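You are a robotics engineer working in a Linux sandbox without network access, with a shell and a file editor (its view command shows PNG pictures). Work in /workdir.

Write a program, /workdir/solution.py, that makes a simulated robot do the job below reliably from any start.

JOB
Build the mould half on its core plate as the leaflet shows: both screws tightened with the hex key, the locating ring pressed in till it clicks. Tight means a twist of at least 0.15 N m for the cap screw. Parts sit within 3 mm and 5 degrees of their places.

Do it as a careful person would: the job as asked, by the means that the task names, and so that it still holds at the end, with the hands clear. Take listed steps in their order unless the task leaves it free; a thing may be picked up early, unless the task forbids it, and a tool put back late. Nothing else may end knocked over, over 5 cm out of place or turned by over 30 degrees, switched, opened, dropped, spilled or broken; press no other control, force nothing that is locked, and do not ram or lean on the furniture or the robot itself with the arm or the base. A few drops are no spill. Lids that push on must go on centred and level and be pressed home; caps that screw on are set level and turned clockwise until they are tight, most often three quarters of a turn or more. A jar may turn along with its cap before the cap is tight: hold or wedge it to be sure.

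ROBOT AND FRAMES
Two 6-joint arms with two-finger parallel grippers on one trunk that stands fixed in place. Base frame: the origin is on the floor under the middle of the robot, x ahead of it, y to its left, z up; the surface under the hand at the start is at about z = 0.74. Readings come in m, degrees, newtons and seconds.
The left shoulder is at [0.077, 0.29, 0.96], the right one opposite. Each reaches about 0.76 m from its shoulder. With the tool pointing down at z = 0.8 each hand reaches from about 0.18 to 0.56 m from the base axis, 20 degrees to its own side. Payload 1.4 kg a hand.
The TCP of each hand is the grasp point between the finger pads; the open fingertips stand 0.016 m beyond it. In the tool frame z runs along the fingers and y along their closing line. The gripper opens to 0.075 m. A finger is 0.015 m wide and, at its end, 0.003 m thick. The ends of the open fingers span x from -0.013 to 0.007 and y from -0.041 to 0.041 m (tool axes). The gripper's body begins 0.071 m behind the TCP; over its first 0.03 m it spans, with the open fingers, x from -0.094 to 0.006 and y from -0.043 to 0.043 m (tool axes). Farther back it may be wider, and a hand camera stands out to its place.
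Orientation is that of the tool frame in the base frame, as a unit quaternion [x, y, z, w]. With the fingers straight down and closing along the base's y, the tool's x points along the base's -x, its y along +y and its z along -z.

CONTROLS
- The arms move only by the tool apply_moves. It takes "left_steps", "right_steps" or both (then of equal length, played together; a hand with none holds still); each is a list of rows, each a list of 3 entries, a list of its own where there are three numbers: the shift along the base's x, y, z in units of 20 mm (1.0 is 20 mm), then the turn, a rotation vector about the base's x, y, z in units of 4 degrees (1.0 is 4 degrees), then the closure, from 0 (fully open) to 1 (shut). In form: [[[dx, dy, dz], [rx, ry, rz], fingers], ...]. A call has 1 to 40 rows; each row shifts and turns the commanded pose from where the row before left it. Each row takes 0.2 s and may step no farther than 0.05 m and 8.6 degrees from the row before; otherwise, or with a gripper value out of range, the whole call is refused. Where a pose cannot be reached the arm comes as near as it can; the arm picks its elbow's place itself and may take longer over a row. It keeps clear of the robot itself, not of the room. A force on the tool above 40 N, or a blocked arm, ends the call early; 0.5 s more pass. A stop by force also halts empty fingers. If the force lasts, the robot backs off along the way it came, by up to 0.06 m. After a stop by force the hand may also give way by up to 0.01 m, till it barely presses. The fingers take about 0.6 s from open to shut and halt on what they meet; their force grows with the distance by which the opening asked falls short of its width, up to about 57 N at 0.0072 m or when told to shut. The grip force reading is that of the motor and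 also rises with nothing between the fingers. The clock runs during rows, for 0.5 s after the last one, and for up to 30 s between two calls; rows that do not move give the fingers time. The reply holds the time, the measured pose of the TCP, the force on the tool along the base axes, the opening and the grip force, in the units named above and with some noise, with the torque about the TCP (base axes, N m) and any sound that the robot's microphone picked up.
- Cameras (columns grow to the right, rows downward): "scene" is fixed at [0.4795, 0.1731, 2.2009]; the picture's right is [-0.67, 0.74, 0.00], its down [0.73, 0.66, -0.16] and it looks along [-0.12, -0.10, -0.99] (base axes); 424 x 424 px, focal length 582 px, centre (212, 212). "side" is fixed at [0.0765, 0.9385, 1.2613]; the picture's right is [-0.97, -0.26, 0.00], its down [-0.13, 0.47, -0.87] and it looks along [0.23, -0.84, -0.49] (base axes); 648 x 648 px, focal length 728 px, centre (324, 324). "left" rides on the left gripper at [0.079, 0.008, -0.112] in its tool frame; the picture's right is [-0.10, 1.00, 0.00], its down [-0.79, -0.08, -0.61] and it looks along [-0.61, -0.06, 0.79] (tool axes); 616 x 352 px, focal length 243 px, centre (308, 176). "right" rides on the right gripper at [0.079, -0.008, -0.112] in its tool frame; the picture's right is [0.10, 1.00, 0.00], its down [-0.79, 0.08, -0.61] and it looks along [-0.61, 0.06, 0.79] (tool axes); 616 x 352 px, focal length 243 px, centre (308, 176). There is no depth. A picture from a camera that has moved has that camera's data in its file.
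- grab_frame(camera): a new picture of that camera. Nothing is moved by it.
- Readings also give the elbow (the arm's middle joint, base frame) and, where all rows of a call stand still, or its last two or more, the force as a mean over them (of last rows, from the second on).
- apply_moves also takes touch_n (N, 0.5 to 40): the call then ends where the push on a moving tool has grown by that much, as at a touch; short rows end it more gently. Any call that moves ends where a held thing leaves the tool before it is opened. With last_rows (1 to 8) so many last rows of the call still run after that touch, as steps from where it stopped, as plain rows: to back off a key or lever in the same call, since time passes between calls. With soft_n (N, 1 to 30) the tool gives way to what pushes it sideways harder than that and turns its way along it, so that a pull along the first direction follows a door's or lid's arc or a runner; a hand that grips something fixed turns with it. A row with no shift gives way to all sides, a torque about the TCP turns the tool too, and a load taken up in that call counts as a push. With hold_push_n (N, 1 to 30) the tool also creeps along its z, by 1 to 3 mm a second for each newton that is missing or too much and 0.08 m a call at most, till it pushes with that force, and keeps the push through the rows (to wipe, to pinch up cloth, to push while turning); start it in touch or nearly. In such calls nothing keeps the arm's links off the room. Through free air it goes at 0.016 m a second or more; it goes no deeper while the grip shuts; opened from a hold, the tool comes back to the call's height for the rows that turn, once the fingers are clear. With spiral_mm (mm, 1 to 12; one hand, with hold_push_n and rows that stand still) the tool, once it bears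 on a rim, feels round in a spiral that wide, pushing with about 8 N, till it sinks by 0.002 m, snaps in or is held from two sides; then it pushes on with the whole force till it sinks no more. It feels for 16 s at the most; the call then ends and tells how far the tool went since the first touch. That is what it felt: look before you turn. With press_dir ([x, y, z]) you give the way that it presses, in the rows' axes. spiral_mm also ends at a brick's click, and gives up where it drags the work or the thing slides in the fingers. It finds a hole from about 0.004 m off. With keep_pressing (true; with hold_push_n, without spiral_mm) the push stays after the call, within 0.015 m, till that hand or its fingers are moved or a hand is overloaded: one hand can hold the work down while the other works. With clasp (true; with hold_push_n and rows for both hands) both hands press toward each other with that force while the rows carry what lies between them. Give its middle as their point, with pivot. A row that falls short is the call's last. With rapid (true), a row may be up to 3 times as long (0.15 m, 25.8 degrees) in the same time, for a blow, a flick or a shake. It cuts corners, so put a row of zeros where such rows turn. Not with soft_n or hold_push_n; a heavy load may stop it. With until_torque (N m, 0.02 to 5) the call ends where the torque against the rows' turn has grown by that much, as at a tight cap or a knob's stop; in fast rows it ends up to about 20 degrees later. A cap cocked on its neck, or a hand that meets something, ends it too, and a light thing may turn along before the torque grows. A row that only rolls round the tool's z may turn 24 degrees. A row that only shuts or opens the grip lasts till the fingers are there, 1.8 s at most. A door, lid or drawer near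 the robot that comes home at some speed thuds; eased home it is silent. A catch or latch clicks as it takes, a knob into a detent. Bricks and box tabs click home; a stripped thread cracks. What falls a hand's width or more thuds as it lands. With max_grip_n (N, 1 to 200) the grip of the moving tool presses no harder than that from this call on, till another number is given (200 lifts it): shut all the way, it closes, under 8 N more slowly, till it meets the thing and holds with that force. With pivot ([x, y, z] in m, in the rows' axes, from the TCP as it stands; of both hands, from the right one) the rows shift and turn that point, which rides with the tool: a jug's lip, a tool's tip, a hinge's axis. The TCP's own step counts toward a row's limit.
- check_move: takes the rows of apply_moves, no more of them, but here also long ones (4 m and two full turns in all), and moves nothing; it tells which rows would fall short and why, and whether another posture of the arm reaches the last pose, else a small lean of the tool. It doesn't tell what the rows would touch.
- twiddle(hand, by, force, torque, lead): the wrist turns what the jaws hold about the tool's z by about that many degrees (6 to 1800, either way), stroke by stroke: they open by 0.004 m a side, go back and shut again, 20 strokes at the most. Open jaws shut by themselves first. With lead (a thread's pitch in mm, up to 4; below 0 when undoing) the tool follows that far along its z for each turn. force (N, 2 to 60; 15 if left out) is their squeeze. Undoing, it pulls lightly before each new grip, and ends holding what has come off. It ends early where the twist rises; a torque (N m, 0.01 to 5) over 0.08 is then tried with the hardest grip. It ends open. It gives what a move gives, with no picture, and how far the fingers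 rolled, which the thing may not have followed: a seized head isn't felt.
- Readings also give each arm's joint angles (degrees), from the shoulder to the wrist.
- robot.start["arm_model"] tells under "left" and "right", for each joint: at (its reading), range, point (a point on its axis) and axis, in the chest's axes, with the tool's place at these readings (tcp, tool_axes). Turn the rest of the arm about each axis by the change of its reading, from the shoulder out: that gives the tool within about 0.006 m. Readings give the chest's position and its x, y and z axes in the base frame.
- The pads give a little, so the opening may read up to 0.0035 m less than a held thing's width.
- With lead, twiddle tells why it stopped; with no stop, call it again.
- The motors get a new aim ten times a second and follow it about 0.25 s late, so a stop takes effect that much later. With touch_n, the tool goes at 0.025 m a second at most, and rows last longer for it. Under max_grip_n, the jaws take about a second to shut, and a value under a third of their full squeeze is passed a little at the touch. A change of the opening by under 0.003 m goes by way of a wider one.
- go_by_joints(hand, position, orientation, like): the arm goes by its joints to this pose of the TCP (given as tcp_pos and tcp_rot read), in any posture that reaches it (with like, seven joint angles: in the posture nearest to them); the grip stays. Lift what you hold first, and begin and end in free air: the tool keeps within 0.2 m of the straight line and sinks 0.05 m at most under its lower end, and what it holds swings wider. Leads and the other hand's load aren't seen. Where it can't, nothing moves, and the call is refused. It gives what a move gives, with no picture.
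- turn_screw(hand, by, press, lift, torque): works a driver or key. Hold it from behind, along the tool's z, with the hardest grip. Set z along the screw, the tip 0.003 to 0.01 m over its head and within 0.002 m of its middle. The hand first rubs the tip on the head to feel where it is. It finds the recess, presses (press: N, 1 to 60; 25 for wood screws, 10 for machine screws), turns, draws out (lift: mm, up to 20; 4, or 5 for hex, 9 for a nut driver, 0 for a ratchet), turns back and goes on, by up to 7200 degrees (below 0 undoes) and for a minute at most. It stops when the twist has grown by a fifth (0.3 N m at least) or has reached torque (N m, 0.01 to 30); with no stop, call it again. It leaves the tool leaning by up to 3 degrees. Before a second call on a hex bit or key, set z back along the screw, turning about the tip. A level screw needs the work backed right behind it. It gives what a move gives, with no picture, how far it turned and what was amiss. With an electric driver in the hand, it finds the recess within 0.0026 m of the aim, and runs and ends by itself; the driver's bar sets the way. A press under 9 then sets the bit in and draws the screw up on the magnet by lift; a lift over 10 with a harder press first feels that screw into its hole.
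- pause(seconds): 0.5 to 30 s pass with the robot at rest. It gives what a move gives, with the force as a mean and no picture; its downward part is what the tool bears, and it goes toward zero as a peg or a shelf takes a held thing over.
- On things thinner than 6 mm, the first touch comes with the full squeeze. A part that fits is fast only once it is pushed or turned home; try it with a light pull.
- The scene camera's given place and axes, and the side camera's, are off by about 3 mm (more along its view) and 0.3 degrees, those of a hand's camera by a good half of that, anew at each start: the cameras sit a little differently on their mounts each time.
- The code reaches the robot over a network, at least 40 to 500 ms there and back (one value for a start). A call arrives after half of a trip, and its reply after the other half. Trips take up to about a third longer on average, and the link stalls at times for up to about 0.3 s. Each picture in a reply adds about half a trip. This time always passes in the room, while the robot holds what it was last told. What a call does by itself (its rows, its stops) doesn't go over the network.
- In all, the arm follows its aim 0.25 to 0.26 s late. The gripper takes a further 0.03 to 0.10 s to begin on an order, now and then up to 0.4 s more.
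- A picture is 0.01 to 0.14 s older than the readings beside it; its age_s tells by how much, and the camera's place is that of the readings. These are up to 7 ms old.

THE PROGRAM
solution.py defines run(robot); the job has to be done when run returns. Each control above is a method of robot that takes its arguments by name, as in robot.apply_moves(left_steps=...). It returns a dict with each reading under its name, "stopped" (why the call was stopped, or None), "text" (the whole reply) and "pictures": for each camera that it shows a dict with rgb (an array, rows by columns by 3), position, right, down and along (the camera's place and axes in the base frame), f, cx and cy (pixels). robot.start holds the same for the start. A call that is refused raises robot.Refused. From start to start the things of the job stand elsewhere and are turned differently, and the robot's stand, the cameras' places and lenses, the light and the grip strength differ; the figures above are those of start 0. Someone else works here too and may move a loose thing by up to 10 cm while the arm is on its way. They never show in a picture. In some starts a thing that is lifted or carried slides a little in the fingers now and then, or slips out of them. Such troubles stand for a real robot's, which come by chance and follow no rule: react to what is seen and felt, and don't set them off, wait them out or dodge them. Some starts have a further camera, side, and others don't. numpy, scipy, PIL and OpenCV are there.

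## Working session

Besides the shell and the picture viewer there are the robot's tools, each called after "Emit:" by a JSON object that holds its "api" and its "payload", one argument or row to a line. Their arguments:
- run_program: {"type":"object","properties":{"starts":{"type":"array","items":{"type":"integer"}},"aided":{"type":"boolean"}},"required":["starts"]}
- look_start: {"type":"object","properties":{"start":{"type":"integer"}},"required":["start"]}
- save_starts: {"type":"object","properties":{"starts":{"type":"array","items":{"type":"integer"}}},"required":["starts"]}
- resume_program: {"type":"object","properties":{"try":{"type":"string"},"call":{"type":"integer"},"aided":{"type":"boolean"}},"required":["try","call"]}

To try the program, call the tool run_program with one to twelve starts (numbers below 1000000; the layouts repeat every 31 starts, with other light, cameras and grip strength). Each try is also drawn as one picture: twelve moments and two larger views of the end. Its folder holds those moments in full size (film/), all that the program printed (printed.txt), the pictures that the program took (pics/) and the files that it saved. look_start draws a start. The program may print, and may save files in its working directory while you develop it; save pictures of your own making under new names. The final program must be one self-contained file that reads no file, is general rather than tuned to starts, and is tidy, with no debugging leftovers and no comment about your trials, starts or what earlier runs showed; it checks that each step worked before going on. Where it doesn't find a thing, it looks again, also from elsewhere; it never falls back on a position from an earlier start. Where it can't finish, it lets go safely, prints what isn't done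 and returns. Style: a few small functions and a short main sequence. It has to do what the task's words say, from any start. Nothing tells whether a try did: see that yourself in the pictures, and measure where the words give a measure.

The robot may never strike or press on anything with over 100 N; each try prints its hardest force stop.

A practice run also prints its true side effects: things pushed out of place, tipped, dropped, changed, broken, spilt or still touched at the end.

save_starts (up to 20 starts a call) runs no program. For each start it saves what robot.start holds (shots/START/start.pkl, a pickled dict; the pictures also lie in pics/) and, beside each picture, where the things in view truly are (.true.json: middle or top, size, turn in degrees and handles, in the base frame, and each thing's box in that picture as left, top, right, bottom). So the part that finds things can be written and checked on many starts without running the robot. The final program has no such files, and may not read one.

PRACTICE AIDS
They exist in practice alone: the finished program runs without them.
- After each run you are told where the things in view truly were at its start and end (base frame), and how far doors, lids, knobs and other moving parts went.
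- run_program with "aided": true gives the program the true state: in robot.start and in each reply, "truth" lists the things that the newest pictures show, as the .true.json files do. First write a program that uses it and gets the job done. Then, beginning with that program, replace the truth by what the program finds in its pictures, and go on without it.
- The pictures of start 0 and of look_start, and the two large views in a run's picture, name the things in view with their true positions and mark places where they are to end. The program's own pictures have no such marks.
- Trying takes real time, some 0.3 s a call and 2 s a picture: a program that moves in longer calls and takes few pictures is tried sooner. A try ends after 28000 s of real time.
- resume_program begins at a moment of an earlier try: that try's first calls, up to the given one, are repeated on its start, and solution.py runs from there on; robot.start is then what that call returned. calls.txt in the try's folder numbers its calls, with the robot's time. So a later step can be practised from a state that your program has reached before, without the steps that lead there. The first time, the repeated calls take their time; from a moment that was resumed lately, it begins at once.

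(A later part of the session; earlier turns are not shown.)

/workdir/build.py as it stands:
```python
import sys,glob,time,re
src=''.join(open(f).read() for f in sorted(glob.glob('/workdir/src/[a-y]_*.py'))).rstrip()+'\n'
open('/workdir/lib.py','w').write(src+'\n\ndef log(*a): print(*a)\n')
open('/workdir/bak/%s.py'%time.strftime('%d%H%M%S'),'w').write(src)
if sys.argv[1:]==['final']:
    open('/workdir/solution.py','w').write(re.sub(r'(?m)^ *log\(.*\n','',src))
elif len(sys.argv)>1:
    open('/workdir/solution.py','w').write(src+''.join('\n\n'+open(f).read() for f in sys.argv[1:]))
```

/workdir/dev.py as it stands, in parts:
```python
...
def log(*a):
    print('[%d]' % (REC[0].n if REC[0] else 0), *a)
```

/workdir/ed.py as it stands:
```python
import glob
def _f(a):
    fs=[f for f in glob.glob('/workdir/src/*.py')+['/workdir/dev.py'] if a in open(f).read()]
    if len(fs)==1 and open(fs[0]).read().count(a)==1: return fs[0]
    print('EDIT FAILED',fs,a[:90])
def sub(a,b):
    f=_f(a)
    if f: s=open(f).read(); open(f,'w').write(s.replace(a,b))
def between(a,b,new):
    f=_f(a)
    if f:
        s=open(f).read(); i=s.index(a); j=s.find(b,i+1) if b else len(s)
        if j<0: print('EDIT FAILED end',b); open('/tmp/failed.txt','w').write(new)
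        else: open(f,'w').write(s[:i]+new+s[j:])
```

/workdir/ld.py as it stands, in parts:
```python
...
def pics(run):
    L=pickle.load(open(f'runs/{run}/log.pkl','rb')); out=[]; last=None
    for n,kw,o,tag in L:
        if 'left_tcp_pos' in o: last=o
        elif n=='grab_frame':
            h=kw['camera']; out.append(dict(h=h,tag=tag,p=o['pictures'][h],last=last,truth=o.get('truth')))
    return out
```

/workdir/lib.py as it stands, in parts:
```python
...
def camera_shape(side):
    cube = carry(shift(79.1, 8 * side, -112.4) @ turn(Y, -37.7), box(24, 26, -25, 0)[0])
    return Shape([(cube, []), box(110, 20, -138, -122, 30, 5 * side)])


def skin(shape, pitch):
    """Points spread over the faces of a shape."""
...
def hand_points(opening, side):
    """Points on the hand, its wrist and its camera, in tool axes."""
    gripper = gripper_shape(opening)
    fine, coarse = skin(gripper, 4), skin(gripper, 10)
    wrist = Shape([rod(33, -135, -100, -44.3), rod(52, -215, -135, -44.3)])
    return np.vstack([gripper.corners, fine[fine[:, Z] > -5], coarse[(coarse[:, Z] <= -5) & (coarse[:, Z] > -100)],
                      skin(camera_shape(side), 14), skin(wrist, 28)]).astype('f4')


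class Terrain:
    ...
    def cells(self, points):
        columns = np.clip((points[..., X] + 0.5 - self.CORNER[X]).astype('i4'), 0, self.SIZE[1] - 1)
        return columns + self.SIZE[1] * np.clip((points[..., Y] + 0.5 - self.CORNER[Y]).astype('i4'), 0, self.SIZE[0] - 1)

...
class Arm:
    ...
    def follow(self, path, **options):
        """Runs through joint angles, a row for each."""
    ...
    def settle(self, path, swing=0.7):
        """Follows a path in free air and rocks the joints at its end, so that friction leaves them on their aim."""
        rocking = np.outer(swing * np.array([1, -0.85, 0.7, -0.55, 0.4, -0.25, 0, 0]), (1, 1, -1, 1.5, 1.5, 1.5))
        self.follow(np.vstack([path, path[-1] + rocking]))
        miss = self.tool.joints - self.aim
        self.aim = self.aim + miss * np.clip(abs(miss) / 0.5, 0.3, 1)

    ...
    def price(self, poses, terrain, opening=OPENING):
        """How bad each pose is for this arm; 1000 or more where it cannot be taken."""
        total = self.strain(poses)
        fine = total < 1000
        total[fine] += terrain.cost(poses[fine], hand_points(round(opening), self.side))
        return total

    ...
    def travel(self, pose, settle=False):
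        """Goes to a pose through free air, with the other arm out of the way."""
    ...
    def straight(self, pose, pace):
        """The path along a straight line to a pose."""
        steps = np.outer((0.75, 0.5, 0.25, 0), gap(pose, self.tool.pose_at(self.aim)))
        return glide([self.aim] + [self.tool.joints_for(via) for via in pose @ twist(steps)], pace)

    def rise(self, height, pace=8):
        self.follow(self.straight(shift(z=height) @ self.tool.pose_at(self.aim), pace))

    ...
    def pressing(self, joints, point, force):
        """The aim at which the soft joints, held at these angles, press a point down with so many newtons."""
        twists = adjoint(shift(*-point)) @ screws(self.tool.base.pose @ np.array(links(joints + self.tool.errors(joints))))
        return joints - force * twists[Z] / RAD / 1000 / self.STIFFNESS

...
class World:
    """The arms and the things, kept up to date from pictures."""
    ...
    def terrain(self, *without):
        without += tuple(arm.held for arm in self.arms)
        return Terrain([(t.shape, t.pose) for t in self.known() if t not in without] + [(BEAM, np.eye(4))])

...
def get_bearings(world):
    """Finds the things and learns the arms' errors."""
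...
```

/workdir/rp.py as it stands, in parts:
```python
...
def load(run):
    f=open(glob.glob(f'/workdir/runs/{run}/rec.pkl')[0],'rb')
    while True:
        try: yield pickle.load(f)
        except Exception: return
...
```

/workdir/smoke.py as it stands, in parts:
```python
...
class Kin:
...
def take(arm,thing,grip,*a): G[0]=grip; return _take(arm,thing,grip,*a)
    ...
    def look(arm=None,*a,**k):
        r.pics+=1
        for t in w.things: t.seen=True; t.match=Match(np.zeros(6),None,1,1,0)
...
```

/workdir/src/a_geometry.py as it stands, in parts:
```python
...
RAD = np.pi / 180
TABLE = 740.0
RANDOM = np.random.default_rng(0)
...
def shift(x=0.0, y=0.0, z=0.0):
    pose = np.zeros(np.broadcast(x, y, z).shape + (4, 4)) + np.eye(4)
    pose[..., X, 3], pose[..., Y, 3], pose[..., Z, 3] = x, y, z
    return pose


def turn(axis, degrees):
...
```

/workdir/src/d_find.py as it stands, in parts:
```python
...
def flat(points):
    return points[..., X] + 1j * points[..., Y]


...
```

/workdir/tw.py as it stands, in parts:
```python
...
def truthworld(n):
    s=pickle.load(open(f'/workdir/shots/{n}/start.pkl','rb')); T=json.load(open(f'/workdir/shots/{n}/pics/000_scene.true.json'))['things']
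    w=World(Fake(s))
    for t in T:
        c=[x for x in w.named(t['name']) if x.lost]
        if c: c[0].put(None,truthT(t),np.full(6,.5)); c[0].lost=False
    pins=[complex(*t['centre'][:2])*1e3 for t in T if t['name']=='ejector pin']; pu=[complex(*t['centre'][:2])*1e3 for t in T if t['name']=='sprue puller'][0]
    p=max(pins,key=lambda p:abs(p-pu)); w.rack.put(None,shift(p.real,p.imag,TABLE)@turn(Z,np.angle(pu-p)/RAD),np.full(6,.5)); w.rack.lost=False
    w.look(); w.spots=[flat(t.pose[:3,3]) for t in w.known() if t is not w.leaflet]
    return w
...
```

```bash
cd /workdir && python smoke.py 22 5 9 14 7 1 17 19 | cut -c1-150 | uniq; python build.py dev.py x_main.py; python -c "import solution"
```

```text
22 no arm can bring the ejector plate to its place
no arm can bring the ejector plate to its place
Not done: fitting the ejector plate, fitting the spacer block, fitting the spacer block, fitting the clamp plate, fitting the cap screw, fitting the c
   calls 185 pics 92 t 496 cpu 8 relays 0 [] [] False
5 The mould half is built.
   calls 331 pics 153 t 843 cpu 4 relays 0 [135, 195] [] False
9 The mould half is built.
   calls 332 pics 153 t 829 cpu 4 relays 0 [135, 195] [] False
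14 no arm can bring the support plate to its place
no arm can bring the support plate to its place
Not done: fitting the support plate, fitting the return spring, fitting the return spring, fitting the pin retainer, fitting the sprue puller, fitting
   calls 65 pics 38 t 177 cpu 4 relays 0 [] [] False
7 The mould half is built.
   calls 342 pics 158 t 868 cpu 6 relays 1 [135, 195] [] False
1 The mould half is built.
   calls 339 pics 158 t 851 cpu 5 relays 1 [135, 135] [] False
17 The mould half is built.
   calls 326 pics 153 t 806 cpu 5 relays 0 [75, 135] [] False
19 The mould half is built.
   calls 324 pics 152 t 827 cpu 5 relays 0 [195, 135] [] False
```

```bash
cd /workdir && python - <<'EOF'
from ed import *
sub("""    return np.vstack([gripper.corners, fine[fine[:, Z] > -5], coarse[(coarse[:, Z] <= -5) & (coarse[:, Z] > -100)],
                      skin(camera_shape(side), 14), skin(wrist, 28)]).astype('f4')
""","""    points = np.vstack([gripper.corners, fine[fine[:, Z] > -5], coarse[(coarse[:, Z] <= -5) & (coarse[:, Z] > -100)],
                        skin(camera_shape(side), 14), skin(wrist, 28)]).astype('f4')
    points[:, ::2] -= np.maximum(points[:, :1] + points[:, Z:] - 19, 0) / 2
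    return points
""")
import pickle
K=[pickle.load(open(f'shots/{n}/start.pkl','rb'))['left_tcp_pos'] for n in (25,)]
open('x_touch.py','w').write('''
_run = run
@devrun
def touch(robot):
    w = World(robot); get_bearings(w); arm = w.arms[0]; T = w.terrain()
    for tilt in (0, -12, 10, 20, 30, 38, 45, 52, 0):
        sp = RANDOM.dirichlet(np.full(len(w.spots), 0.3), 1500) @ w.spots
        poses = shift(sp.real, sp.imag, TABLE + 6) @ turn(Z, np.angle(sp - 60 - 300j) / RAD) @ turn(Y, 180 - tilt) @ shift(z=-10)
        pr = arm.price(shift(z=1) @ poses, T, 20) + abs(sp + 70 - flat(w.core.pose[:3, 3])) / 50 + 1000 * (T.maps[3].take(T.cells(poses[:, :3, 3])) > TABLE)
        pose = poses[pr.argmin()]; arm.closure = .75
        if pr.min() > 999: continue
        arm.travel(shift(z=40) @ pose); w.look(arm); arm.settle(arm.straight(shift(z=12) @ pose, 10)); w.look(arm)
        arm.follow(arm.straight(shift(z=-5) @ pose, 2.5)); a = (arm.tool.pose - pose)[2, 3]
        arm.follow([arm.pressing(arm.tool.joints, pose[:3, 3], 2.5)] * 2); w.look(arm)
        log('TOUCH', tilt, '%.1f %.1f' % (a, (arm.tool.pose - pose)[2, 3]), arm.reply['left_ft_force']); arm.rise(50)
def run(robot):
    (touch if any(norm(np.subtract(robot.start['left_tcp_pos'], k)) < .001 for k in %r) else _run)(robot)
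'''.replace("in %r)","in %r)"%K))
EOF
python build.py dev.py x_main.py x_touch.py;  python smoke.py 22 14 29 | cut -c1-150 | uniq;  python -c "import solution"
```

```text
22 The mould half is built.
   calls 339 pics 157 t 869 cpu 5 relays 1 [195, 195] [] False
14 The mould half is built.
   calls 328 pics 153 t 815 cpu 5 relays 0 [135, 195] [] False
29 The mould half is built.
   calls 350 pics 163 t 867 cpu 6 relays 2 [75, 75] [] False
```

Emit:
{"api": "run_program", "payload": {
  "starts": [4,13,22,5,9,14,7,1,17,25],
  "aided": true
}}

```text
start 4: the program ran to its end; ended at 1668 s after 783 calls; force stops 0; side effects: mh key is still touched; picture: runs/010_start4/film.png
truly, at the start (base frame, m): core plate middle [0.414, 0.01, 0.787], turned -110.0 degrees; support plate middle [0.262, 0.319, 0.745], turned 95.0 degrees; pin retainer middle [0.385, 0.289, 0.746], turned 57.0 degrees; ejector plate middle [0.541, 0.335, 0.744], turned 164.0 degrees; clamp plate middle [0.258, 0.057, 0.746], turned -80.0 degrees; core insert middle [0.311, -0.127, 0.751], turned -83.0 degrees; ejector pin middle [0.482, -0.166, 0.78], turned -90.0 degrees; core insert middle [0.331, -0.212, 0.751], turned 108.0 degrees; ejector pin middle [0.482, -0.211, 0.78], turned -90.0 degrees; core insert middle [0.393, -0.31, 0.751], turned -105.0 degrees; ejector pin middle [0.482, -0.256, 0.78], turned -90.0 degrees; core insert middle [0.411, -0.362, 0.751], turned 135.0 degrees; ejector pin middle [0.482, -0.301, 0.78], turned -90.0 degrees; sprue puller middle [0.482, -0.346, 0.774], turned -90.0 degrees; return spring middle [0.27, 0.413, 0.753], turned 30.0 degrees; spacer block middle [0.552, 0.141, 0.771], turned -120.0 degrees
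truly, at the end (base frame, m): core plate middle [0.414, 0.01, 0.787], turned -110.0 degrees; support plate middle [0.414, 0.01, 0.769], turned -110.0 degrees; pin retainer middle [0.414, 0.01, 0.806], turned 70.0 degrees; ejector plate middle [0.414, 0.01, 0.816], turned 70.0 degrees; clamp plate middle [0.414, 0.01, 0.832], turned -110.0 degrees; core insert middle [0.405, 0.032, 0.752], turned 14.0 degrees; ejector pin middle [0.405, 0.032, 0.777], turned -65.0 degrees; core insert middle [0.435, 0.021, 0.752], turned 30.0 degrees; ejector pin middle [0.434, 0.021, 0.777], turned -30.0 degrees; core insert middle [0.393, 0.0, 0.752], turned 69.0 degrees; ejector pin middle [0.393, 0.0, 0.777], turned -32.0 degrees; core insert middle [0.423, -0.011, 0.752], turned 150.0 degrees; ejector pin middle [0.423, -0.011, 0.777], turned -66.0 degrees; sprue puller middle [0.414, 0.01, 0.783], turned -59.0 degrees; return spring middle [0.43, 0.053, 0.787], turned -103.0 degrees; spacer block middle [0.388, -0.06, 0.795], turned 70.0 degrees

start 13: the program ran to its end; ended at 1247 s after 523 calls; force stops 1, the hardest at 46 N; side effects: mh pin3 is still touched; picture: runs/010_start13/film.png
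truly, at the start (base frame, m): core plate middle [0.392, -0.026, 0.787], turned 0.0 degrees; support plate middle [0.435, 0.118, 0.745], turned -134.0 degrees; pin retainer middle [0.357, 0.49, 0.746], turned -54.0 degrees; ejector plate middle [0.434, 0.262, 0.744], turned -40.0 degrees; clamp plate middle [0.243, 0.023, 0.746], turned -80.0 degrees; core insert middle [0.554, 0.075, 0.751], turned -46.0 degrees; ejector pin middle [0.478, -0.123, 0.78], turned -90.0 degrees; core insert middle [0.373, -0.203, 0.751], turned 30.0 degrees; ejector pin middle [0.479, -0.168, 0.78], turned -90.0 degrees; core insert middle [0.252, -0.168, 0.751], turned -4.0 degrees; ejector pin middle [0.479, -0.213, 0.78], turned -90.0 degrees; core insert middle [0.381, -0.326, 0.751], turned -151.0 degrees; ejector pin middle [0.479, -0.258, 0.78], turned -90.0 degrees; sprue puller middle [0.48, -0.303, 0.774], turned -90.0 degrees; return spring middle [0.497, 0.401, 0.753], turned 55.0 degrees; spacer block middle [0.323, 0.343, 0.771], turned -92.0 degrees
truly, at the end (base frame, m): core plate middle [0.392, -0.026, 0.787], turned 0.0 degrees; support plate middle [0.392, -0.026, 0.769], turned -180.0 degrees; pin retainer middle [0.391, -0.026, 0.806], turned 0.0 degrees; ejector plate middle [0.434, 0.262, 0.744], turned -40.0 degrees; clamp plate middle [0.243, 0.023, 0.746], turned -80.0 degrees; core insert middle [0.375, -0.042, 0.752], turned -69.0 degrees; ejector pin middle [0.409, -0.01, 0.777], turned -75.0 degrees; core insert middle [0.375, -0.01, 0.752], turned 39.0 degrees; ejector pin middle [0.409, -0.042, 0.777], turned -90.0 degrees; core insert middle [0.409, -0.042, 0.752], turned 89.0 degrees; ejector pin middle [0.375, -0.01, 0.777], turned -80.0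 degrees; core insert middle [0.409, -0.01, 0.752], turned -14.0 degrees; ejector pin middle [0.439, -0.124, 0.8], turned 166.0 degrees; sprue puller middle [0.392, -0.026, 0.783], turned -135.0 degrees; return spring middle [0.438, -0.026, 0.787], turned 110.0 degrees; spacer block middle [0.323, 0.343, 0.771], turned -92.0 degrees

start 22: the program ran to its end; ended at 2123 s after 1068 calls; force stops 0; side effects: mh key is still touched; picture: runs/010_start22/film.png
truly, at the start (base frame, m): core plate middle [0.4, -0.134, 0.787], turned -87.0 degrees; support plate middle [0.455, 0.288, 0.745], turned -103.0 degrees; pin retainer middle [0.507, 0.026, 0.746], turned 102.0 degrees; ejector plate middle [0.634, 0.187, 0.744], turned -161.0 degrees; clamp plate middle [0.3, -0.119, 0.746], turned -94.0 degrees; core insert middle [0.409, -0.338, 0.751], turned 61.0 degrees; ejector pin middle [0.464, -0.282, 0.78], turned -86.0 degrees; core insert middle [0.373, -0.51, 0.751], turned 61.0 degrees; ejector pin middle [0.467, -0.327, 0.78], turned -86.0 degrees; core insert middle [0.514, -0.215, 0.751], turned -174.0 degrees; ejector pin middle [0.47, -0.371, 0.78], turned -86.0 degrees; core insert middle [0.269, -0.364, 0.751], turned 34.0 degrees; ejector pin middle [0.474, -0.416, 0.78], turned -86.0 degrees; sprue puller middle [0.477, -0.461, 0.774], turned -86.0 degrees; return spring middle [0.379, 0.053, 0.753], turned 26.0 degrees; spacer block middle [0.317, 0.034, 0.771], turned -160.0 degrees
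truly, at the end (base frame, m): core plate middle [0.4, -0.133, 0.787], turned -87.0 degrees; support plate middle [0.4, -0.133, 0.769], turned 93.0 degrees; pin retainer middle [0.4, -0.134, 0.806], turned 93.0 degrees; ejector plate middle [0.4, -0.133, 0.816], turned 93.0 degrees; clamp plate middle [0.4, -0.134, 0.832], turned -87.0 degrees; core insert middle [0.415, -0.115, 0.752], turned 113.0 degrees; ejector pin middle [0.417, -0.15, 0.777], turned -81.0 degrees; core insert middle [0.385, -0.151, 0.752], turned -168.0 degrees; ejector pin middle [0.385, -0.151, 0.777], turned 94.0 degrees; core insert middle [0.417, -0.15, 0.752], turned 141.0 degrees; ejector pin middle [0.415, -0.116, 0.777], turned -42.0 degrees; core insert middle [0.383, -0.118, 0.752], turned -23.0 degrees; ejector pin middle [0.383, -0.118, 0.777], turned 78.0 degrees; sprue puller middle [0.4, -0.134, 0.783], turned 129.0 degrees; return spring middle [0.403, -0.179, 0.787], turned 85.0 degrees; spacer block middle [0.404, -0.207, 0.795], turned -87.0 degrees

start 5: the program ran to its end; ended at 1992 s after 929 calls; force stops 0; side effects: mh key is still touched; picture: runs/010_start5/film.png
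truly, at the start (base frame, m): core plate middle [0.407, -0.015, 0.787], turned 81.0 degrees; support plate middle [0.283, 0.141, 0.745], turned 114.0 degrees; pin retainer middle [0.382, 0.171, 0.746], turned -97.0 degrees; ejector plate middle [0.441, 0.406, 0.744], turned -57.0 degrees; clamp plate middle [0.264, -0.12, 0.746], turned -108.0 degrees; core insert middle [0.265, -0.305, 0.751], turned 72.0 degrees; ejector pin middle [0.405, -0.25, 0.78], turned -79.0 degrees; core insert middle [0.496, -0.175, 0.751], turned 69.0 degrees; ejector pin middle [0.414, -0.294, 0.78], turned -79.0 degrees; core insert middle [0.523, -0.122, 0.751], turned 54.0 degrees; ejector pin middle [0.423, -0.338, 0.78], turned -79.0 degrees; core insert middle [0.382, -0.177, 0.751], turned -50.0 degrees; ejector pin middle [0.432, -0.382, 0.78], turned -79.0 degrees; sprue puller middle [0.441, -0.427, 0.774], turned -79.0 degrees; return spring middle [0.506, 0.195, 0.753], turned 46.0 degrees; spacer block middle [0.455, 0.265, 0.771], turned -168.0 degrees
truly, at the end (base frame, m): core plate middle [0.407, -0.015, 0.787], turned 81.0 degrees; support plate middle [0.407, -0.015, 0.769], turned 81.0 degrees; pin retainer middle [0.407, -0.015, 0.806], turned -99.0 degrees; ejector plate middle [0.407, -0.015, 0.816], turned -99.0 degrees; clamp plate middle [0.407, -0.015, 0.832], turned -99.0 degrees; core insert middle [0.42, -0.034, 0.752], turned 86.0 degrees; ejector pin middle [0.394, 0.005, 0.777], turned -43.0 degrees; core insert middle [0.425, -0.001, 0.752], turned -9.0 degrees; ejector pin middle [0.425, 0.0, 0.777], turned -54.0 degrees; core insert middle [0.394, 0.004, 0.752], turned 90.0 degrees; ejector pin middle [0.389, -0.029, 0.777], turned -54.0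 degrees; core insert middle [0.388, -0.029, 0.752], turned 65.0 degrees; ejector pin middle [0.42, -0.034, 0.777], turned -85.0 degrees; sprue puller middle [0.407, -0.015, 0.783], turned -67.0 degrees; return spring middle [0.414, 0.03, 0.787], turned -40.0 degrees; spacer block middle [0.419, 0.058, 0.795], turned 81.0 degrees

start 9: the program ran to its end; ended at 1393 s after 689 calls; force stops 0; side effects: none; picture: runs/010_start9/film.png
truly, at the start (base frame, m): core plate middle [0.435, -0.046, 0.787], turned 98.0 degrees; support plate middle [0.284, 0.22, 0.745], turned -79.0 degrees; pin retainer middle [0.416, 0.199, 0.746], turned -78.0 degrees; ejector plate middle [0.499, 0.136, 0.744], turned -90.0 degrees; clamp plate middle [0.316, -0.001, 0.746], turned -97.0 degrees; core insert middle [0.419, -0.206, 0.751], turned -168.0 degrees; ejector pin middle [0.486, -0.178, 0.78], turned -92.0 degrees; core insert middle [0.369, -0.502, 0.751], turned 26.0 degrees; ejector pin middle [0.485, -0.223, 0.78], turned -92.0 degrees; core insert middle [0.359, -0.367, 0.751], turned 27.0 degrees; ejector pin middle [0.483, -0.268, 0.78], turned -92.0 degrees; core insert middle [0.516, -0.429, 0.751], turned 76.0 degrees; ejector pin middle [0.482, -0.313, 0.78], turned -92.0 degrees; sprue puller middle [0.481, -0.358, 0.774], turned -92.0 degrees; return spring middle [0.223, 0.062, 0.753], turned 95.0 degrees; spacer block middle [0.444, 0.385, 0.771], turned 136.0 degrees
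truly, at the end (base frame, m): core plate middle [0.435, -0.046, 0.787], turned 98.0 degrees; support plate middle [0.435, -0.046, 0.769], turned -82.0 degrees; pin retainer middle [0.435, -0.046, 0.806], turned -82.0 degrees; ejector plate middle [0.435, -0.045, 0.824], turned -82.0 degrees; clamp plate middle [0.435, -0.046, 0.835], turned -82.0 degrees; core insert middle [0.422, -0.065, 0.752], turned -74.0 degrees; ejector pin middle [0.43, -0.08, 0.815], turned -50.0 degrees; core insert middle [0.417, -0.031, 0.752], turned 67.0 degrees; ejector pin middle [0.421, -0.065, 0.777], turned -8.0 degrees; core insert middle [0.449, -0.027, 0.752], turned 8.0 degrees; ejector pin middle [0.449, -0.027, 0.777], turned -129.0 degrees; core insert middle [0.453, -0.06, 0.752], turned 155.0 degrees; ejector pin middle [0.417, -0.031, 0.777], turned -35.0 degrees; sprue puller middle [0.371, -0.039, 0.757], turned -58.0 degrees; return spring middle [0.441, -0.091, 0.787], turned 129.0 degrees; spacer block middle [0.425, 0.027, 0.795], turned 98.0 degrees

start 14: the program ran to its end; ended at 850 s after 444 calls; force stops 0; side effects: mh pin3 is still touched; picture: runs/010_start14/film.png
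truly, at the start (base frame, m): core plate middle [0.444, -0.133, 0.787], turned -1.0 degrees; support plate middle [0.429, 0.386, 0.745], turned 25.0 degrees; pin retainer middle [0.301, 0.004, 0.746], turned -167.0 degrees; ejector plate middle [0.479, 0.088, 0.744], turned 86.0 degrees; clamp plate middle [0.271, -0.144, 0.746], turned -92.0 degrees; core insert middle [0.267, -0.464, 0.751], turned -118.0 degrees; ejector pin middle [0.409, -0.226, 0.78], turned -89.0 degrees; core insert middle [0.582, -0.342, 0.751], turned 96.0 degrees; ejector pin middle [0.41, -0.271, 0.78], turned -89.0 degrees; core insert middle [0.361, -0.323, 0.751], turned -124.0 degrees; ejector pin middle [0.41, -0.316, 0.78], turned -89.0 degrees; core insert middle [0.329, -0.577, 0.751], turned 71.0 degrees; ejector pin middle [0.411, -0.361, 0.78], turned -89.0 degrees; sprue puller middle [0.412, -0.406, 0.774], turned -89.0 degrees; return spring middle [0.249, 0.121, 0.753], turned -45.0 degrees; spacer block middle [0.379, 0.16, 0.771], turned -132.0 degrees
truly, at the end (base frame, m): core plate middle [0.444, -0.133, 0.787], turned -1.0 degrees; support plate middle [0.444, -0.133, 0.769], turned -1.0 degrees; pin retainer middle [0.444, -0.134, 0.806], turned 179.0 degrees; ejector plate middle [0.479, 0.088, 0.744], turned 86.0 degrees; clamp plate middle [0.271, -0.144, 0.746], turned -92.0 degrees; core insert middle [0.427, -0.117, 0.752], turned 10.0 degrees; ejector pin middle [0.461, -0.118, 0.777], turned -151.0 degrees; core insert middle [0.461, -0.15, 0.752], turned 80.0 degrees; ejector pin middle [0.461, -0.15, 0.777], turned -36.0 degrees; core insert middle [0.427, -0.149, 0.752], turned -139.0 degrees; ejector pin middle [0.427, -0.117, 0.777], turned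 -106.0 degrees; core insert middle [0.461, -0.117, 0.752], turned 180.0 degrees; ejector pin middle [0.43, -0.15, 0.934], turned 0.0 degrees; sprue puller middle [0.444, -0.134, 0.783], turned -32.0 degrees; return spring middle [0.398, -0.133, 0.787], turned -41.0 degrees; spacer block middle [0.379, 0.16, 0.771], turned -132.0 degrees

start 7: the program ran to its end; ended at 228 s after 111 calls; force stops 0; side effects: none; picture: runs/010_start7/film.png
truly, at the start (base frame, m): core plate middle [0.443, -0.08, 0.787], turned 8.0 degrees; support plate middle [0.342, 0.178, 0.745], turned -82.0 degrees; pin retainer middle [0.522, 0.431, 0.746], turned -132.0 degrees; ejector plate middle [0.497, 0.089, 0.744], turned -153.0 degrees; clamp plate middle [0.287, -0.022, 0.746], turned -86.0 degrees; core insert middle [0.219, -0.05, 0.751], turned -46.0 degrees; ejector pin middle [0.419, -0.238, 0.78], turned -98.0 degrees; core insert middle [0.225, -0.232, 0.751], turned 114.0 degrees; ejector pin middle [0.413, -0.282, 0.78], turned -98.0 degrees; core insert middle [0.644, -0.318, 0.751], turned 123.0 degrees; ejector pin middle [0.407, -0.327, 0.78], turned -98.0 degrees; core insert middle [0.266, -0.422, 0.751], turned 158.0 degrees; ejector pin middle [0.401, -0.371, 0.78], turned -98.0 degrees; sprue puller middle [0.395, -0.416, 0.774], turned -98.0 degrees; return spring middle [0.458, 0.258, 0.753], turned -7.0 degrees; spacer block middle [0.481, 0.188, 0.771], turned -13.0 degrees
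truly, at the end (base frame, m): core plate middle [0.443, -0.08, 0.787], turned 8.0 degrees; support plate middle [0.342, 0.178, 0.745], turned -82.0 degrees; pin retainer middle [0.522, 0.431, 0.746], turned -132.0 degrees; ejector plate middle [0.497, 0.089, 0.744], turned -153.0 degrees; clamp plate middle [0.287, -0.022, 0.746], turned -86.0 degrees; core insert middle [0.219, -0.05, 0.751], turned -46.0 degrees; ejector pin middle [0.419, -0.238, 0.78], turned -98.0 degrees; core insert middle [0.225, -0.232, 0.751], turned 114.0 degrees; ejector pin middle [0.413, -0.282, 0.78], turned -98.0 degrees; core insert middle [0.554, -0.338, 0.75], turned 131.0 degrees; ejector pin middle [0.407, -0.327, 0.78], turned -98.0 degrees; core insert middle [0.266, -0.422, 0.751], turned 158.0 degrees; ejector pin middle [0.401, -0.371, 0.78], turned -98.0 degrees; sprue puller middle [0.395, -0.416, 0.774], turned -98.0 degrees; return spring middle [0.458, 0.258, 0.753], turned -7.0 degrees; spacer block middle [0.481, 0.188, 0.771], turned -13.0 degrees

start 1: the program ran to its end; ended at 416 s after 233 calls; force stops 0; side effects: none; picture: runs/010_start1/film.png
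truly, at the start (base frame, m): core plate middle [0.468, -0.01, 0.787], turned 109.0 degrees; support plate middle [0.274, 0.244, 0.745], turned -67.0 degrees; pin retainer middle [0.403, 0.23, 0.746], turned 143.0 degrees; ejector plate middle [0.582, 0.244, 0.744], turned 120.0 degrees; clamp plate middle [0.295, -0.085, 0.746], turned -49.0 degrees; core insert middle [0.311, -0.418, 0.751], turned -143.0 degrees; ejector pin middle [0.44, -0.257, 0.78], turned -85.0 degrees; core insert middle [0.311, -0.317, 0.751], turned 169.0 degrees; ejector pin middle [0.444, -0.302, 0.78], turned -85.0 degrees; core insert middle [0.409, -0.187, 0.751], turned -61.0 degrees; ejector pin middle [0.448, -0.347, 0.78], turned -85.0 degrees; core insert middle [0.235, -0.464, 0.751], turned 112.0 degrees; ejector pin middle [0.452, -0.391, 0.78], turned -85.0 degrees; sprue puller middle [0.456, -0.436, 0.774], turned -85.0 degrees; return spring middle [0.236, 0.39, 0.753], turned -102.0 degrees; spacer block middle [0.378, 0.453, 0.771], turned 158.0 degrees
truly, at the end (base frame, m):

start 17: the program ran to its end; ended at 2889 s after 1200 calls; force stops 0; side effects: none; picture: runs/010_start17/film.png
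truly, at the start (base frame, m): core plate middle [0.449, 0.041, 0.787], turned 92.0 degrees; support plate middle [0.498, 0.373, 0.745], turned -54.0 degrees; pin retainer middle [0.45, 0.21, 0.746], turned -92.0 degrees; ejector plate middle [0.556, 0.146, 0.744], turned -73.0 degrees; clamp plate middle [0.312, 0.089, 0.746], turned -77.0 degrees; core insert middle [0.456, -0.221, 0.751], turned -72.0 degrees; ejector pin middle [0.509, -0.17, 0.78], turned -88.0 degrees; core insert middle [0.357, -0.406, 0.751], turned -95.0 degrees; ejector pin middle [0.511, -0.215, 0.78], turned -88.0 degrees; core insert middle [0.325, -0.05, 0.751], turned -164.0 degrees; ejector pin middle [0.513, -0.26, 0.78], turned -88.0 degrees; core insert middle [0.382, -0.252, 0.751], turned 26.0 degrees; ejector pin middle [0.515, -0.304, 0.78], turned -88.0 degrees; sprue puller middle [0.517, -0.349, 0.774], turned -88.0 degrees; return spring middle [0.329, 0.237, 0.753], turned 64.0 degrees; spacer block middle [0.297, 0.475, 0.771], turned -164.0 degrees
truly, at the end (base frame, m): core plate middle [0.449, 0.041, 0.787], turned 92.0 degrees; support plate middle [0.449, 0.041, 0.769], turned -89.0 degrees; pin retainer middle [0.449, 0.041, 0.806], turned -88.0 degrees; ejector plate middle [0.449, 0.041, 0.816], turned -89.0 degrees; clamp plate middle [0.449, 0.041, 0.832], turned -88.0 degrees; core insert middle [0.434, 0.024, 0.752], turned -58.0 degrees; ejector pin middle [0.466, 0.025, 0.777], turned -55.0 degrees; core insert middle [0.433, 0.058, 0.752], turned 73.0 degrees; ejector pin middle [0.389, 0.028, 0.745], turned 164.0 degrees; core insert middle [0.466, 0.024, 0.752], turned -164.0 degrees; ejector pin middle [0.465, 0.058, 0.777], turned -10.0 degrees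; core insert middle [0.464, 0.058, 0.752], turned -179.0 degrees; ejector pin middle [0.432, 0.057, 0.777], turned -44.0 degrees; sprue puller middle [0.449, 0.041, 0.783], turned -54.0 degrees; return spring middle [0.448, 0.087, 0.787], turned -20.0 degrees; spacer block middle [0.452, -0.033, 0.795], turned 92.0 degrees

start 25: the program ran to its end; ended at 263 s after 130 calls; force stops 0; side effects: none; picture: runs/010_start25/film.png
truly, at the start (base frame, m): core plate middle [0.358, -0.095, 0.787], turned -98.0 degrees; support plate middle [0.243, 0.408, 0.745], turned -79.0 degrees; pin retainer middle [0.34, 0.198, 0.746], turned -89.0 degrees; ejector plate middle [0.461, 0.15, 0.744], turned 68.0 degrees; clamp plate middle [0.232, -0.08, 0.746], turned -86.0 degrees; core insert middle [0.215, -0.231, 0.751], turned 161.0 degrees; ejector pin middle [0.38, -0.239, 0.78], turned -84.0 degrees; core insert middle [0.264, -0.396, 0.751], turned 157.0 degrees; ejector pin middle [0.385, -0.284, 0.78], turned -84.0 degrees; core insert middle [0.256, -0.294, 0.751], turned 26.0 degrees; ejector pin middle [0.39, -0.329, 0.78], turned -84.0 degrees; core insert middle [0.187, -0.408, 0.751], turned -127.0 degrees; ejector pin middle [0.394, -0.374, 0.78], turned -84.0 degrees; sprue puller middle [0.399, -0.418, 0.774], turned -84.0 degrees; return spring middle [0.37, 0.309, 0.753], turned -160.0 degrees; spacer block middle [0.459, 0.347, 0.771], turned -5.0 degrees
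truly, at the end (base frame, m): core plate middle [0.358, -0.095, 0.787], turned -98.0 degrees; support plate middle [0.243, 0.408, 0.745], turned -79.0 degrees; pin retainer middle [0.34, 0.198, 0.746], turned -89.0 degrees; ejector plate middle [0.461, 0.15, 0.744], turned 68.0 degrees; clamp plate middle [0.231, -0.022, 0.746], turned -86.0 degrees; core insert middle [0.215, -0.231, 0.751], turned 161.0 degrees; ejector pin middle [0.38, -0.239, 0.78], turned -84.0 degrees; core insert middle [0.264, -0.396, 0.751], turned 157.0 degrees; ejector pin middle [0.385, -0.284, 0.78], turned -84.0 degrees; core insert middle [0.256, -0.294, 0.751], turned 26.0 degrees; ejector pin middle [0.39, -0.329, 0.78], turned -84.0 degrees; core insert middle [0.187, -0.408, 0.751], turned -127.0 degrees; ejector pin middle [0.394, -0.374, 0.78], turned -84.0 degrees; sprue puller middle [0.399, -0.418, 0.774], turned -84.0 degrees; return spring middle [0.37, 0.309, 0.753], turned -160.0 degrees; spacer block middle [0.459, 0.347, 0.771], turned -5.0 degrees
```

```bash
cd /workdir; grep -h TOUCH runs/010_start25/out.txt; cat > ev.sh <<'EOF'
# events of a run: ev.sh 010 [pattern]
for d in runs/$1*; do echo "## $d $(tail -1 $d/out.txt)"; awk -v P="${2:-HEARD|jolt}" '/=== STEP/{s=$4" "$6" "$7; next} /^\[/{n=$1} (/^\[/ && $0~P) || (!/^\[/ && !/^END/ && !/^ /){l=$0; gsub(/  +/," ",l); if(l!=p) print (s!=ls?"<"s"> ":"") (/^\[/?"":n" ") substr(l,1,75); p=l; ls=s}' $d/out.txt; done
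EOF
sh ev.sh 010 NOTHING | cut -c1-100
```

```text
[65] TOUCH 0 1.4 1.4 [0.0, 0.4, 2.6]
[73] TOUCH -12 2.7 2.9 [2.3, -3.3, 0.8]
[81] TOUCH 10 2.2 2.2 [0.9, 0.4, 3.3]
[89] TOUCH 20 2.7 2.9 [-0.1, -0.3, 2.6]
[97] TOUCH 30 3.3 3.3 [0.2, 0.7, 2.4]
[105] TOUCH 38 3.4 3.4 [0.0, 1.7, 2.4]
[113] TOUCH 45 3.3 3.2 [-0.6, 1.1, 5.6]
[121] TOUCH 52 4.6 4.6 [0.2, -0.5, 3.8]
[129] TOUCH 0 1.0 0.9 [0.9, -2.1, 3.6]
## runs/010_start1 END calls 233 real 370 cpu 22
<2 core insert> [61] the core insert is not where it was
<5 core insert> [142] the core insert slipped out of the fingers
[147] the core insert is not where it was
[212] the fingers missed the core insert
<6 t=413 > [232] Not done: fitting the core insert, fitting the support plate, fitting the r
## runs/010_start13 END calls 522 real 1579 cpu 29
<5 core insert> [174] the core insert does not go in
<14 ejector pin> [487] the ejector pin does not go in
[488] the right arm finds no clear way
[490] the right arm was stopped in row 28 (right hand): the force on the tool pas
[491] the right arm finds no clear way
<15 t=1202 > [504] the right arm was stopped in row 3 (right hand): the arm was blocked (forea
[505] the right arm finds no clear way
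[509] the right arm was stopped in row 4 (right hand): the arm was blocked (forea
[522] row 1 steps farther than a row can; nothing moved
[522] Not done: fitting the ejector pin, fitting the ejector plate, fitting the s
## runs/010_start14 END calls 444 real 1102 cpu 34
<9 pin retainer> [237] the pin retainer is not where it was
<14 ejector pin> [442] the ejector pin does not go in
[443] the right arm finds no clear way
[444] Not done: fitting the ejector pin, fitting the ejector plate, fitting the s
## runs/010_start17 END calls 1200 real 4658 cpu 45
<3 core insert> [128] the core insert does not go in
<6 support plate> [287] the support plate slipped out of the fingers
<24 t=2644 > [1099] the locating ring does not click
<25 t=2886 > [1199] Not done: pressing the locating ring in
## runs/010_start22 END calls 1065 real 3781 cpu 42
<22 t=1526 > [1013] the hex key does not go in
[1014] the right arm finds no clear way
[1019] the right arm was stopped in row 8 (right hand): the arm was blocked (forea
[1033] row 1 steps farther than a row can; nothing moved
[1034] the right arm finds no clear way
[1049] row 1 steps farther than a row can; nothing moved
[1065] the right arm finds no clear way
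[1065] Not done: tightening a cap screw, fitting the locating ring, pressing the l
## runs/010_start25 END calls 130 real 196 cpu 14
## runs/010_start4 END calls 783 real 2131 cpu 31
<2 core insert> [89] the core insert does not go in
<7 return spring> [232] the return spring is not where it was
<21 t=1178 > [770] the hex key does not go in
[771] the right arm finds no clear way
[775] the right arm was stopped in row 36 (right hand): the arm was blocked (fore
[776] the right arm finds no clear way
<22 t=1656 > [778] the right arm was stopped in row 8 (right hand): the arm was blocked (forea
[779] the right arm finds no clear way
[783] Not done: tightening a cap screw, tightening a cap screw, fitting the locat
## runs/010_start5 END calls 929 real 3144 cpu 37
<22 t=1403 > [927] the hex key does not go in
[928] the right arm finds no clear way
[929] Not done: tightening a cap screw, fitting the locating ring, pressing the l
## runs/010_start7 END calls 111 real 205 cpu 17
<2 core insert> [65] the core insert slipped out of the fingers
[74] the core insert is not where it was
<3 t=225 > [110] Not done: fitting the core insert, fitting the core insert, fitting the cor
## runs/010_start9 END calls 689 real 1857 cpu 34
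<2 core insert> [84] the core insert does not go in
<20 cap screw> [675] the cap screw slipped out of the fingers
[688] no arm can bring the cap screw to its place
<21 t=1393 > [689] Not done: fitting the cap screw, tightening a cap screw, tightening a cap s
```

```bash
cd /workdir && cat > lg.sh <<'EOF'
# lg.sh run from to
awk -v a=$2 -v b=$3 '/^\[/{n=substr($1,2)+0} n>=a&&n<=b' runs/$1/out.txt | sed 's/  */ /g; s/\[ /[/g; s/ \]/]/g' | sed -E 's/(-?[0-9]+\.[0-9])[0-9]+/\1/g' | cut -c1-${4:-110}
EOF
awk '/STEP 19/{f=1} f' runs/010_start17/out.txt | head -1; sh lg.sh 010_start17 640 760
```

```text
[678] === STEP 19 install cap screw t=1662
[641] line 2 [0.8 -0.4 -0.3 0.0 -0.2 -0.0]
[642] sink to 65 [0.2 -0.4 65.9 -0.2 -0.0 -0.1]
[643] sink to 36 [0.3 -0.9 37.5 -0.3 -0.0 0.0]
[644] sink to 8 [0.7 -1.1 9.4 -0.3 0.1 0.0]
[645] sink to -1 [0.1 -0.8 1.2 -0.3 0.0 -0.0]
[649] left True [0.7 0.6 0.3] [0.1 -0.0 0.1 0.0 -0. 0.0]
[649] === STEP 18 install clamp plate t=1603
[649] plan clamp plate left tilt 10 x 0 w 56 price 1.5 take 0.4 use 0.6 
[660] width 55.9 [0.4 0.2 0.9 -0.0 0.0 0.0]
[672] line 4 [0.5 0.4 2.0 0.1 -0.0 -0.1]
[673] sink to 3 [-0.1 0.6 3.7 0.2 -0.0 0.0]
[674] sink to -1 [0.4 0.1 -0.2 0.2 -0.0 -0.1]
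[678] left True [0.8 0.6 5.5] [0.0 -0.2 -1.2 0.2 -0.6 -0.0]
[678] === STEP 19 install cap screw t=1662
[678] plan cap screw right tilt 30 x 0 w 12 price 1.7 take 0.9 use 0.8 
[686] width 11.7 [-0.1 0.0 -1.6 0.0 0.0 -0.0]
[688] hold True [0.8 0.8 0.7] [-0.9 -0.6 0. -0.4 0.5 0.]
[692] line 1 [0.1 -0.0 0.6 -0.0 -0.1 0.]
[693] sink to 71 [0.0 -0.7 71.8 -0.0 -0.1 -0.0]
[694] sink to 42 [0.3 -0.1 43.5 -0.1 -0.2 0.0]
[695] sink to 14 [0.4 -0.0 14.4 -0.0 -0.1 0.0]
[696] sink to -1 [0.3 -0.6 2.7 -0.1 -0.1 -0.0]
[697] wiggled [0.9 0.0 2.7 0.0 -0.6 0.0]
[698] sink to -1 [0.9 -0.2 2.8 0.1 -0.5 -0.0]
[699] wiggled [0.5 -0.8 2.6 -0.0 -0.5 0.1]
[703] left True [0.6 0.3 2.0] [0.0 -0.0 1.1 0.0 0.3 0.]
[703] === STEP 20 install cap screw t=1727
[703] plan cap screw right tilt 38 x 0 w 12 price 3.1 take 1.2 use 0.4 
[710] width 11.4 [-0.4 -0.2 -0.9 -0.0 0.2 -0.2]
[712] hold True [0.9 0.8 2.0] [-0.9 1.3 0.1 0.9 0.5 -0.0]
[716] line 1 [0.2 0.7 -2.7 -0.1 0.0 -0.0]
[717] sink to 71 [-0.3 0.5 68.4 -0.1 0.0 0.0]
[718] sink to 38 [1.1 0.1 39.7 -0.1 -0.3 -0.0]
[719] sink to 10 [0.6 0.2 11.1 -0.1 -0.3 -0.0]
[720] sink to -1 [0.5 -0.3 2.5 -0.1 -0.3 -0.0]
[721] wiggled [0.7 2.1 2.2 0.2 -0.4 0.1]
[722] sink to -1 [0.6 0.7 2.3 0.2 -0.3 -0.1]
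[723] wiggled [0.7 0.4 2.3 0.2 -0.4 0.1]
[727] jolt cap screw [-0.2 -0.0 4.1 0.0 -2.7 -0.] 0.5 0.7
[727] left True [0.7 0.3 3.5] [-0.0 -0.0 4.0 0.0 -2.7 0.]
[727] === STEP 21 tighten t=1786
[727] plan hex key right tilt 38 x 0 w 68 price 19.5 take 3.2 use 13.8 
[734] width 69.3 [0.8 1.1 -0.2 0.0 -0.2 -0.0]
[736] hold True [0.8 0.8 7.5] [0.1 -0.7 0.7 -1.2 -0.1 0.3]
[736] stroke 16.2 10 135
[744] line 3 [-0.7 -0.5 -0.4 -0.2 0.1 -0.0]
[744] screw at [74.0 -0.0 23.2] True [0.6 0.3 0.7]
[745] down [0.9 1.2 4.3 0.5 -0.5 -0.0]
[746] wiggled [1.6 0.0 4.5 0.1 -0.5 -0.0]
[747] turned 30 [2.6 2.7 4.2 1.0 -0.3 -29.8] [2.0, -0.8, 6.2] [-0.1, 0.0, 0.0]
[748] turned 60 [5.3 1.6 4.7 0.9 -0.7 -59.9] [1.8, 1.0, 5.3] [-0.0, 0.1, 0.0]
[749] turned 90 [6.4 0.4 -3.8 0.6 -0.9 -90.0] [2.4, 1.5, 1.7] [0.0, -0.1, 0.0]
[750] turned 120 [6.2 1.9 -5.3 0.7 0.2 -120.2] [-1.5, -2.5, -1.2] [0.0, -0.1, 0.0]
[751] turned 135 [6.2 1.1 -5.7 0.5 0.1 -135.3] [-0.7, -4.1, -2.0] [0.0, -0.1, 0.0]
[752] turned 131.3 [6.4 -0.5 -2.5 0.5 -1.1 -132.0] [1.7, 2.1, 0.1] [-0.0, -0.0, -0.0]
```

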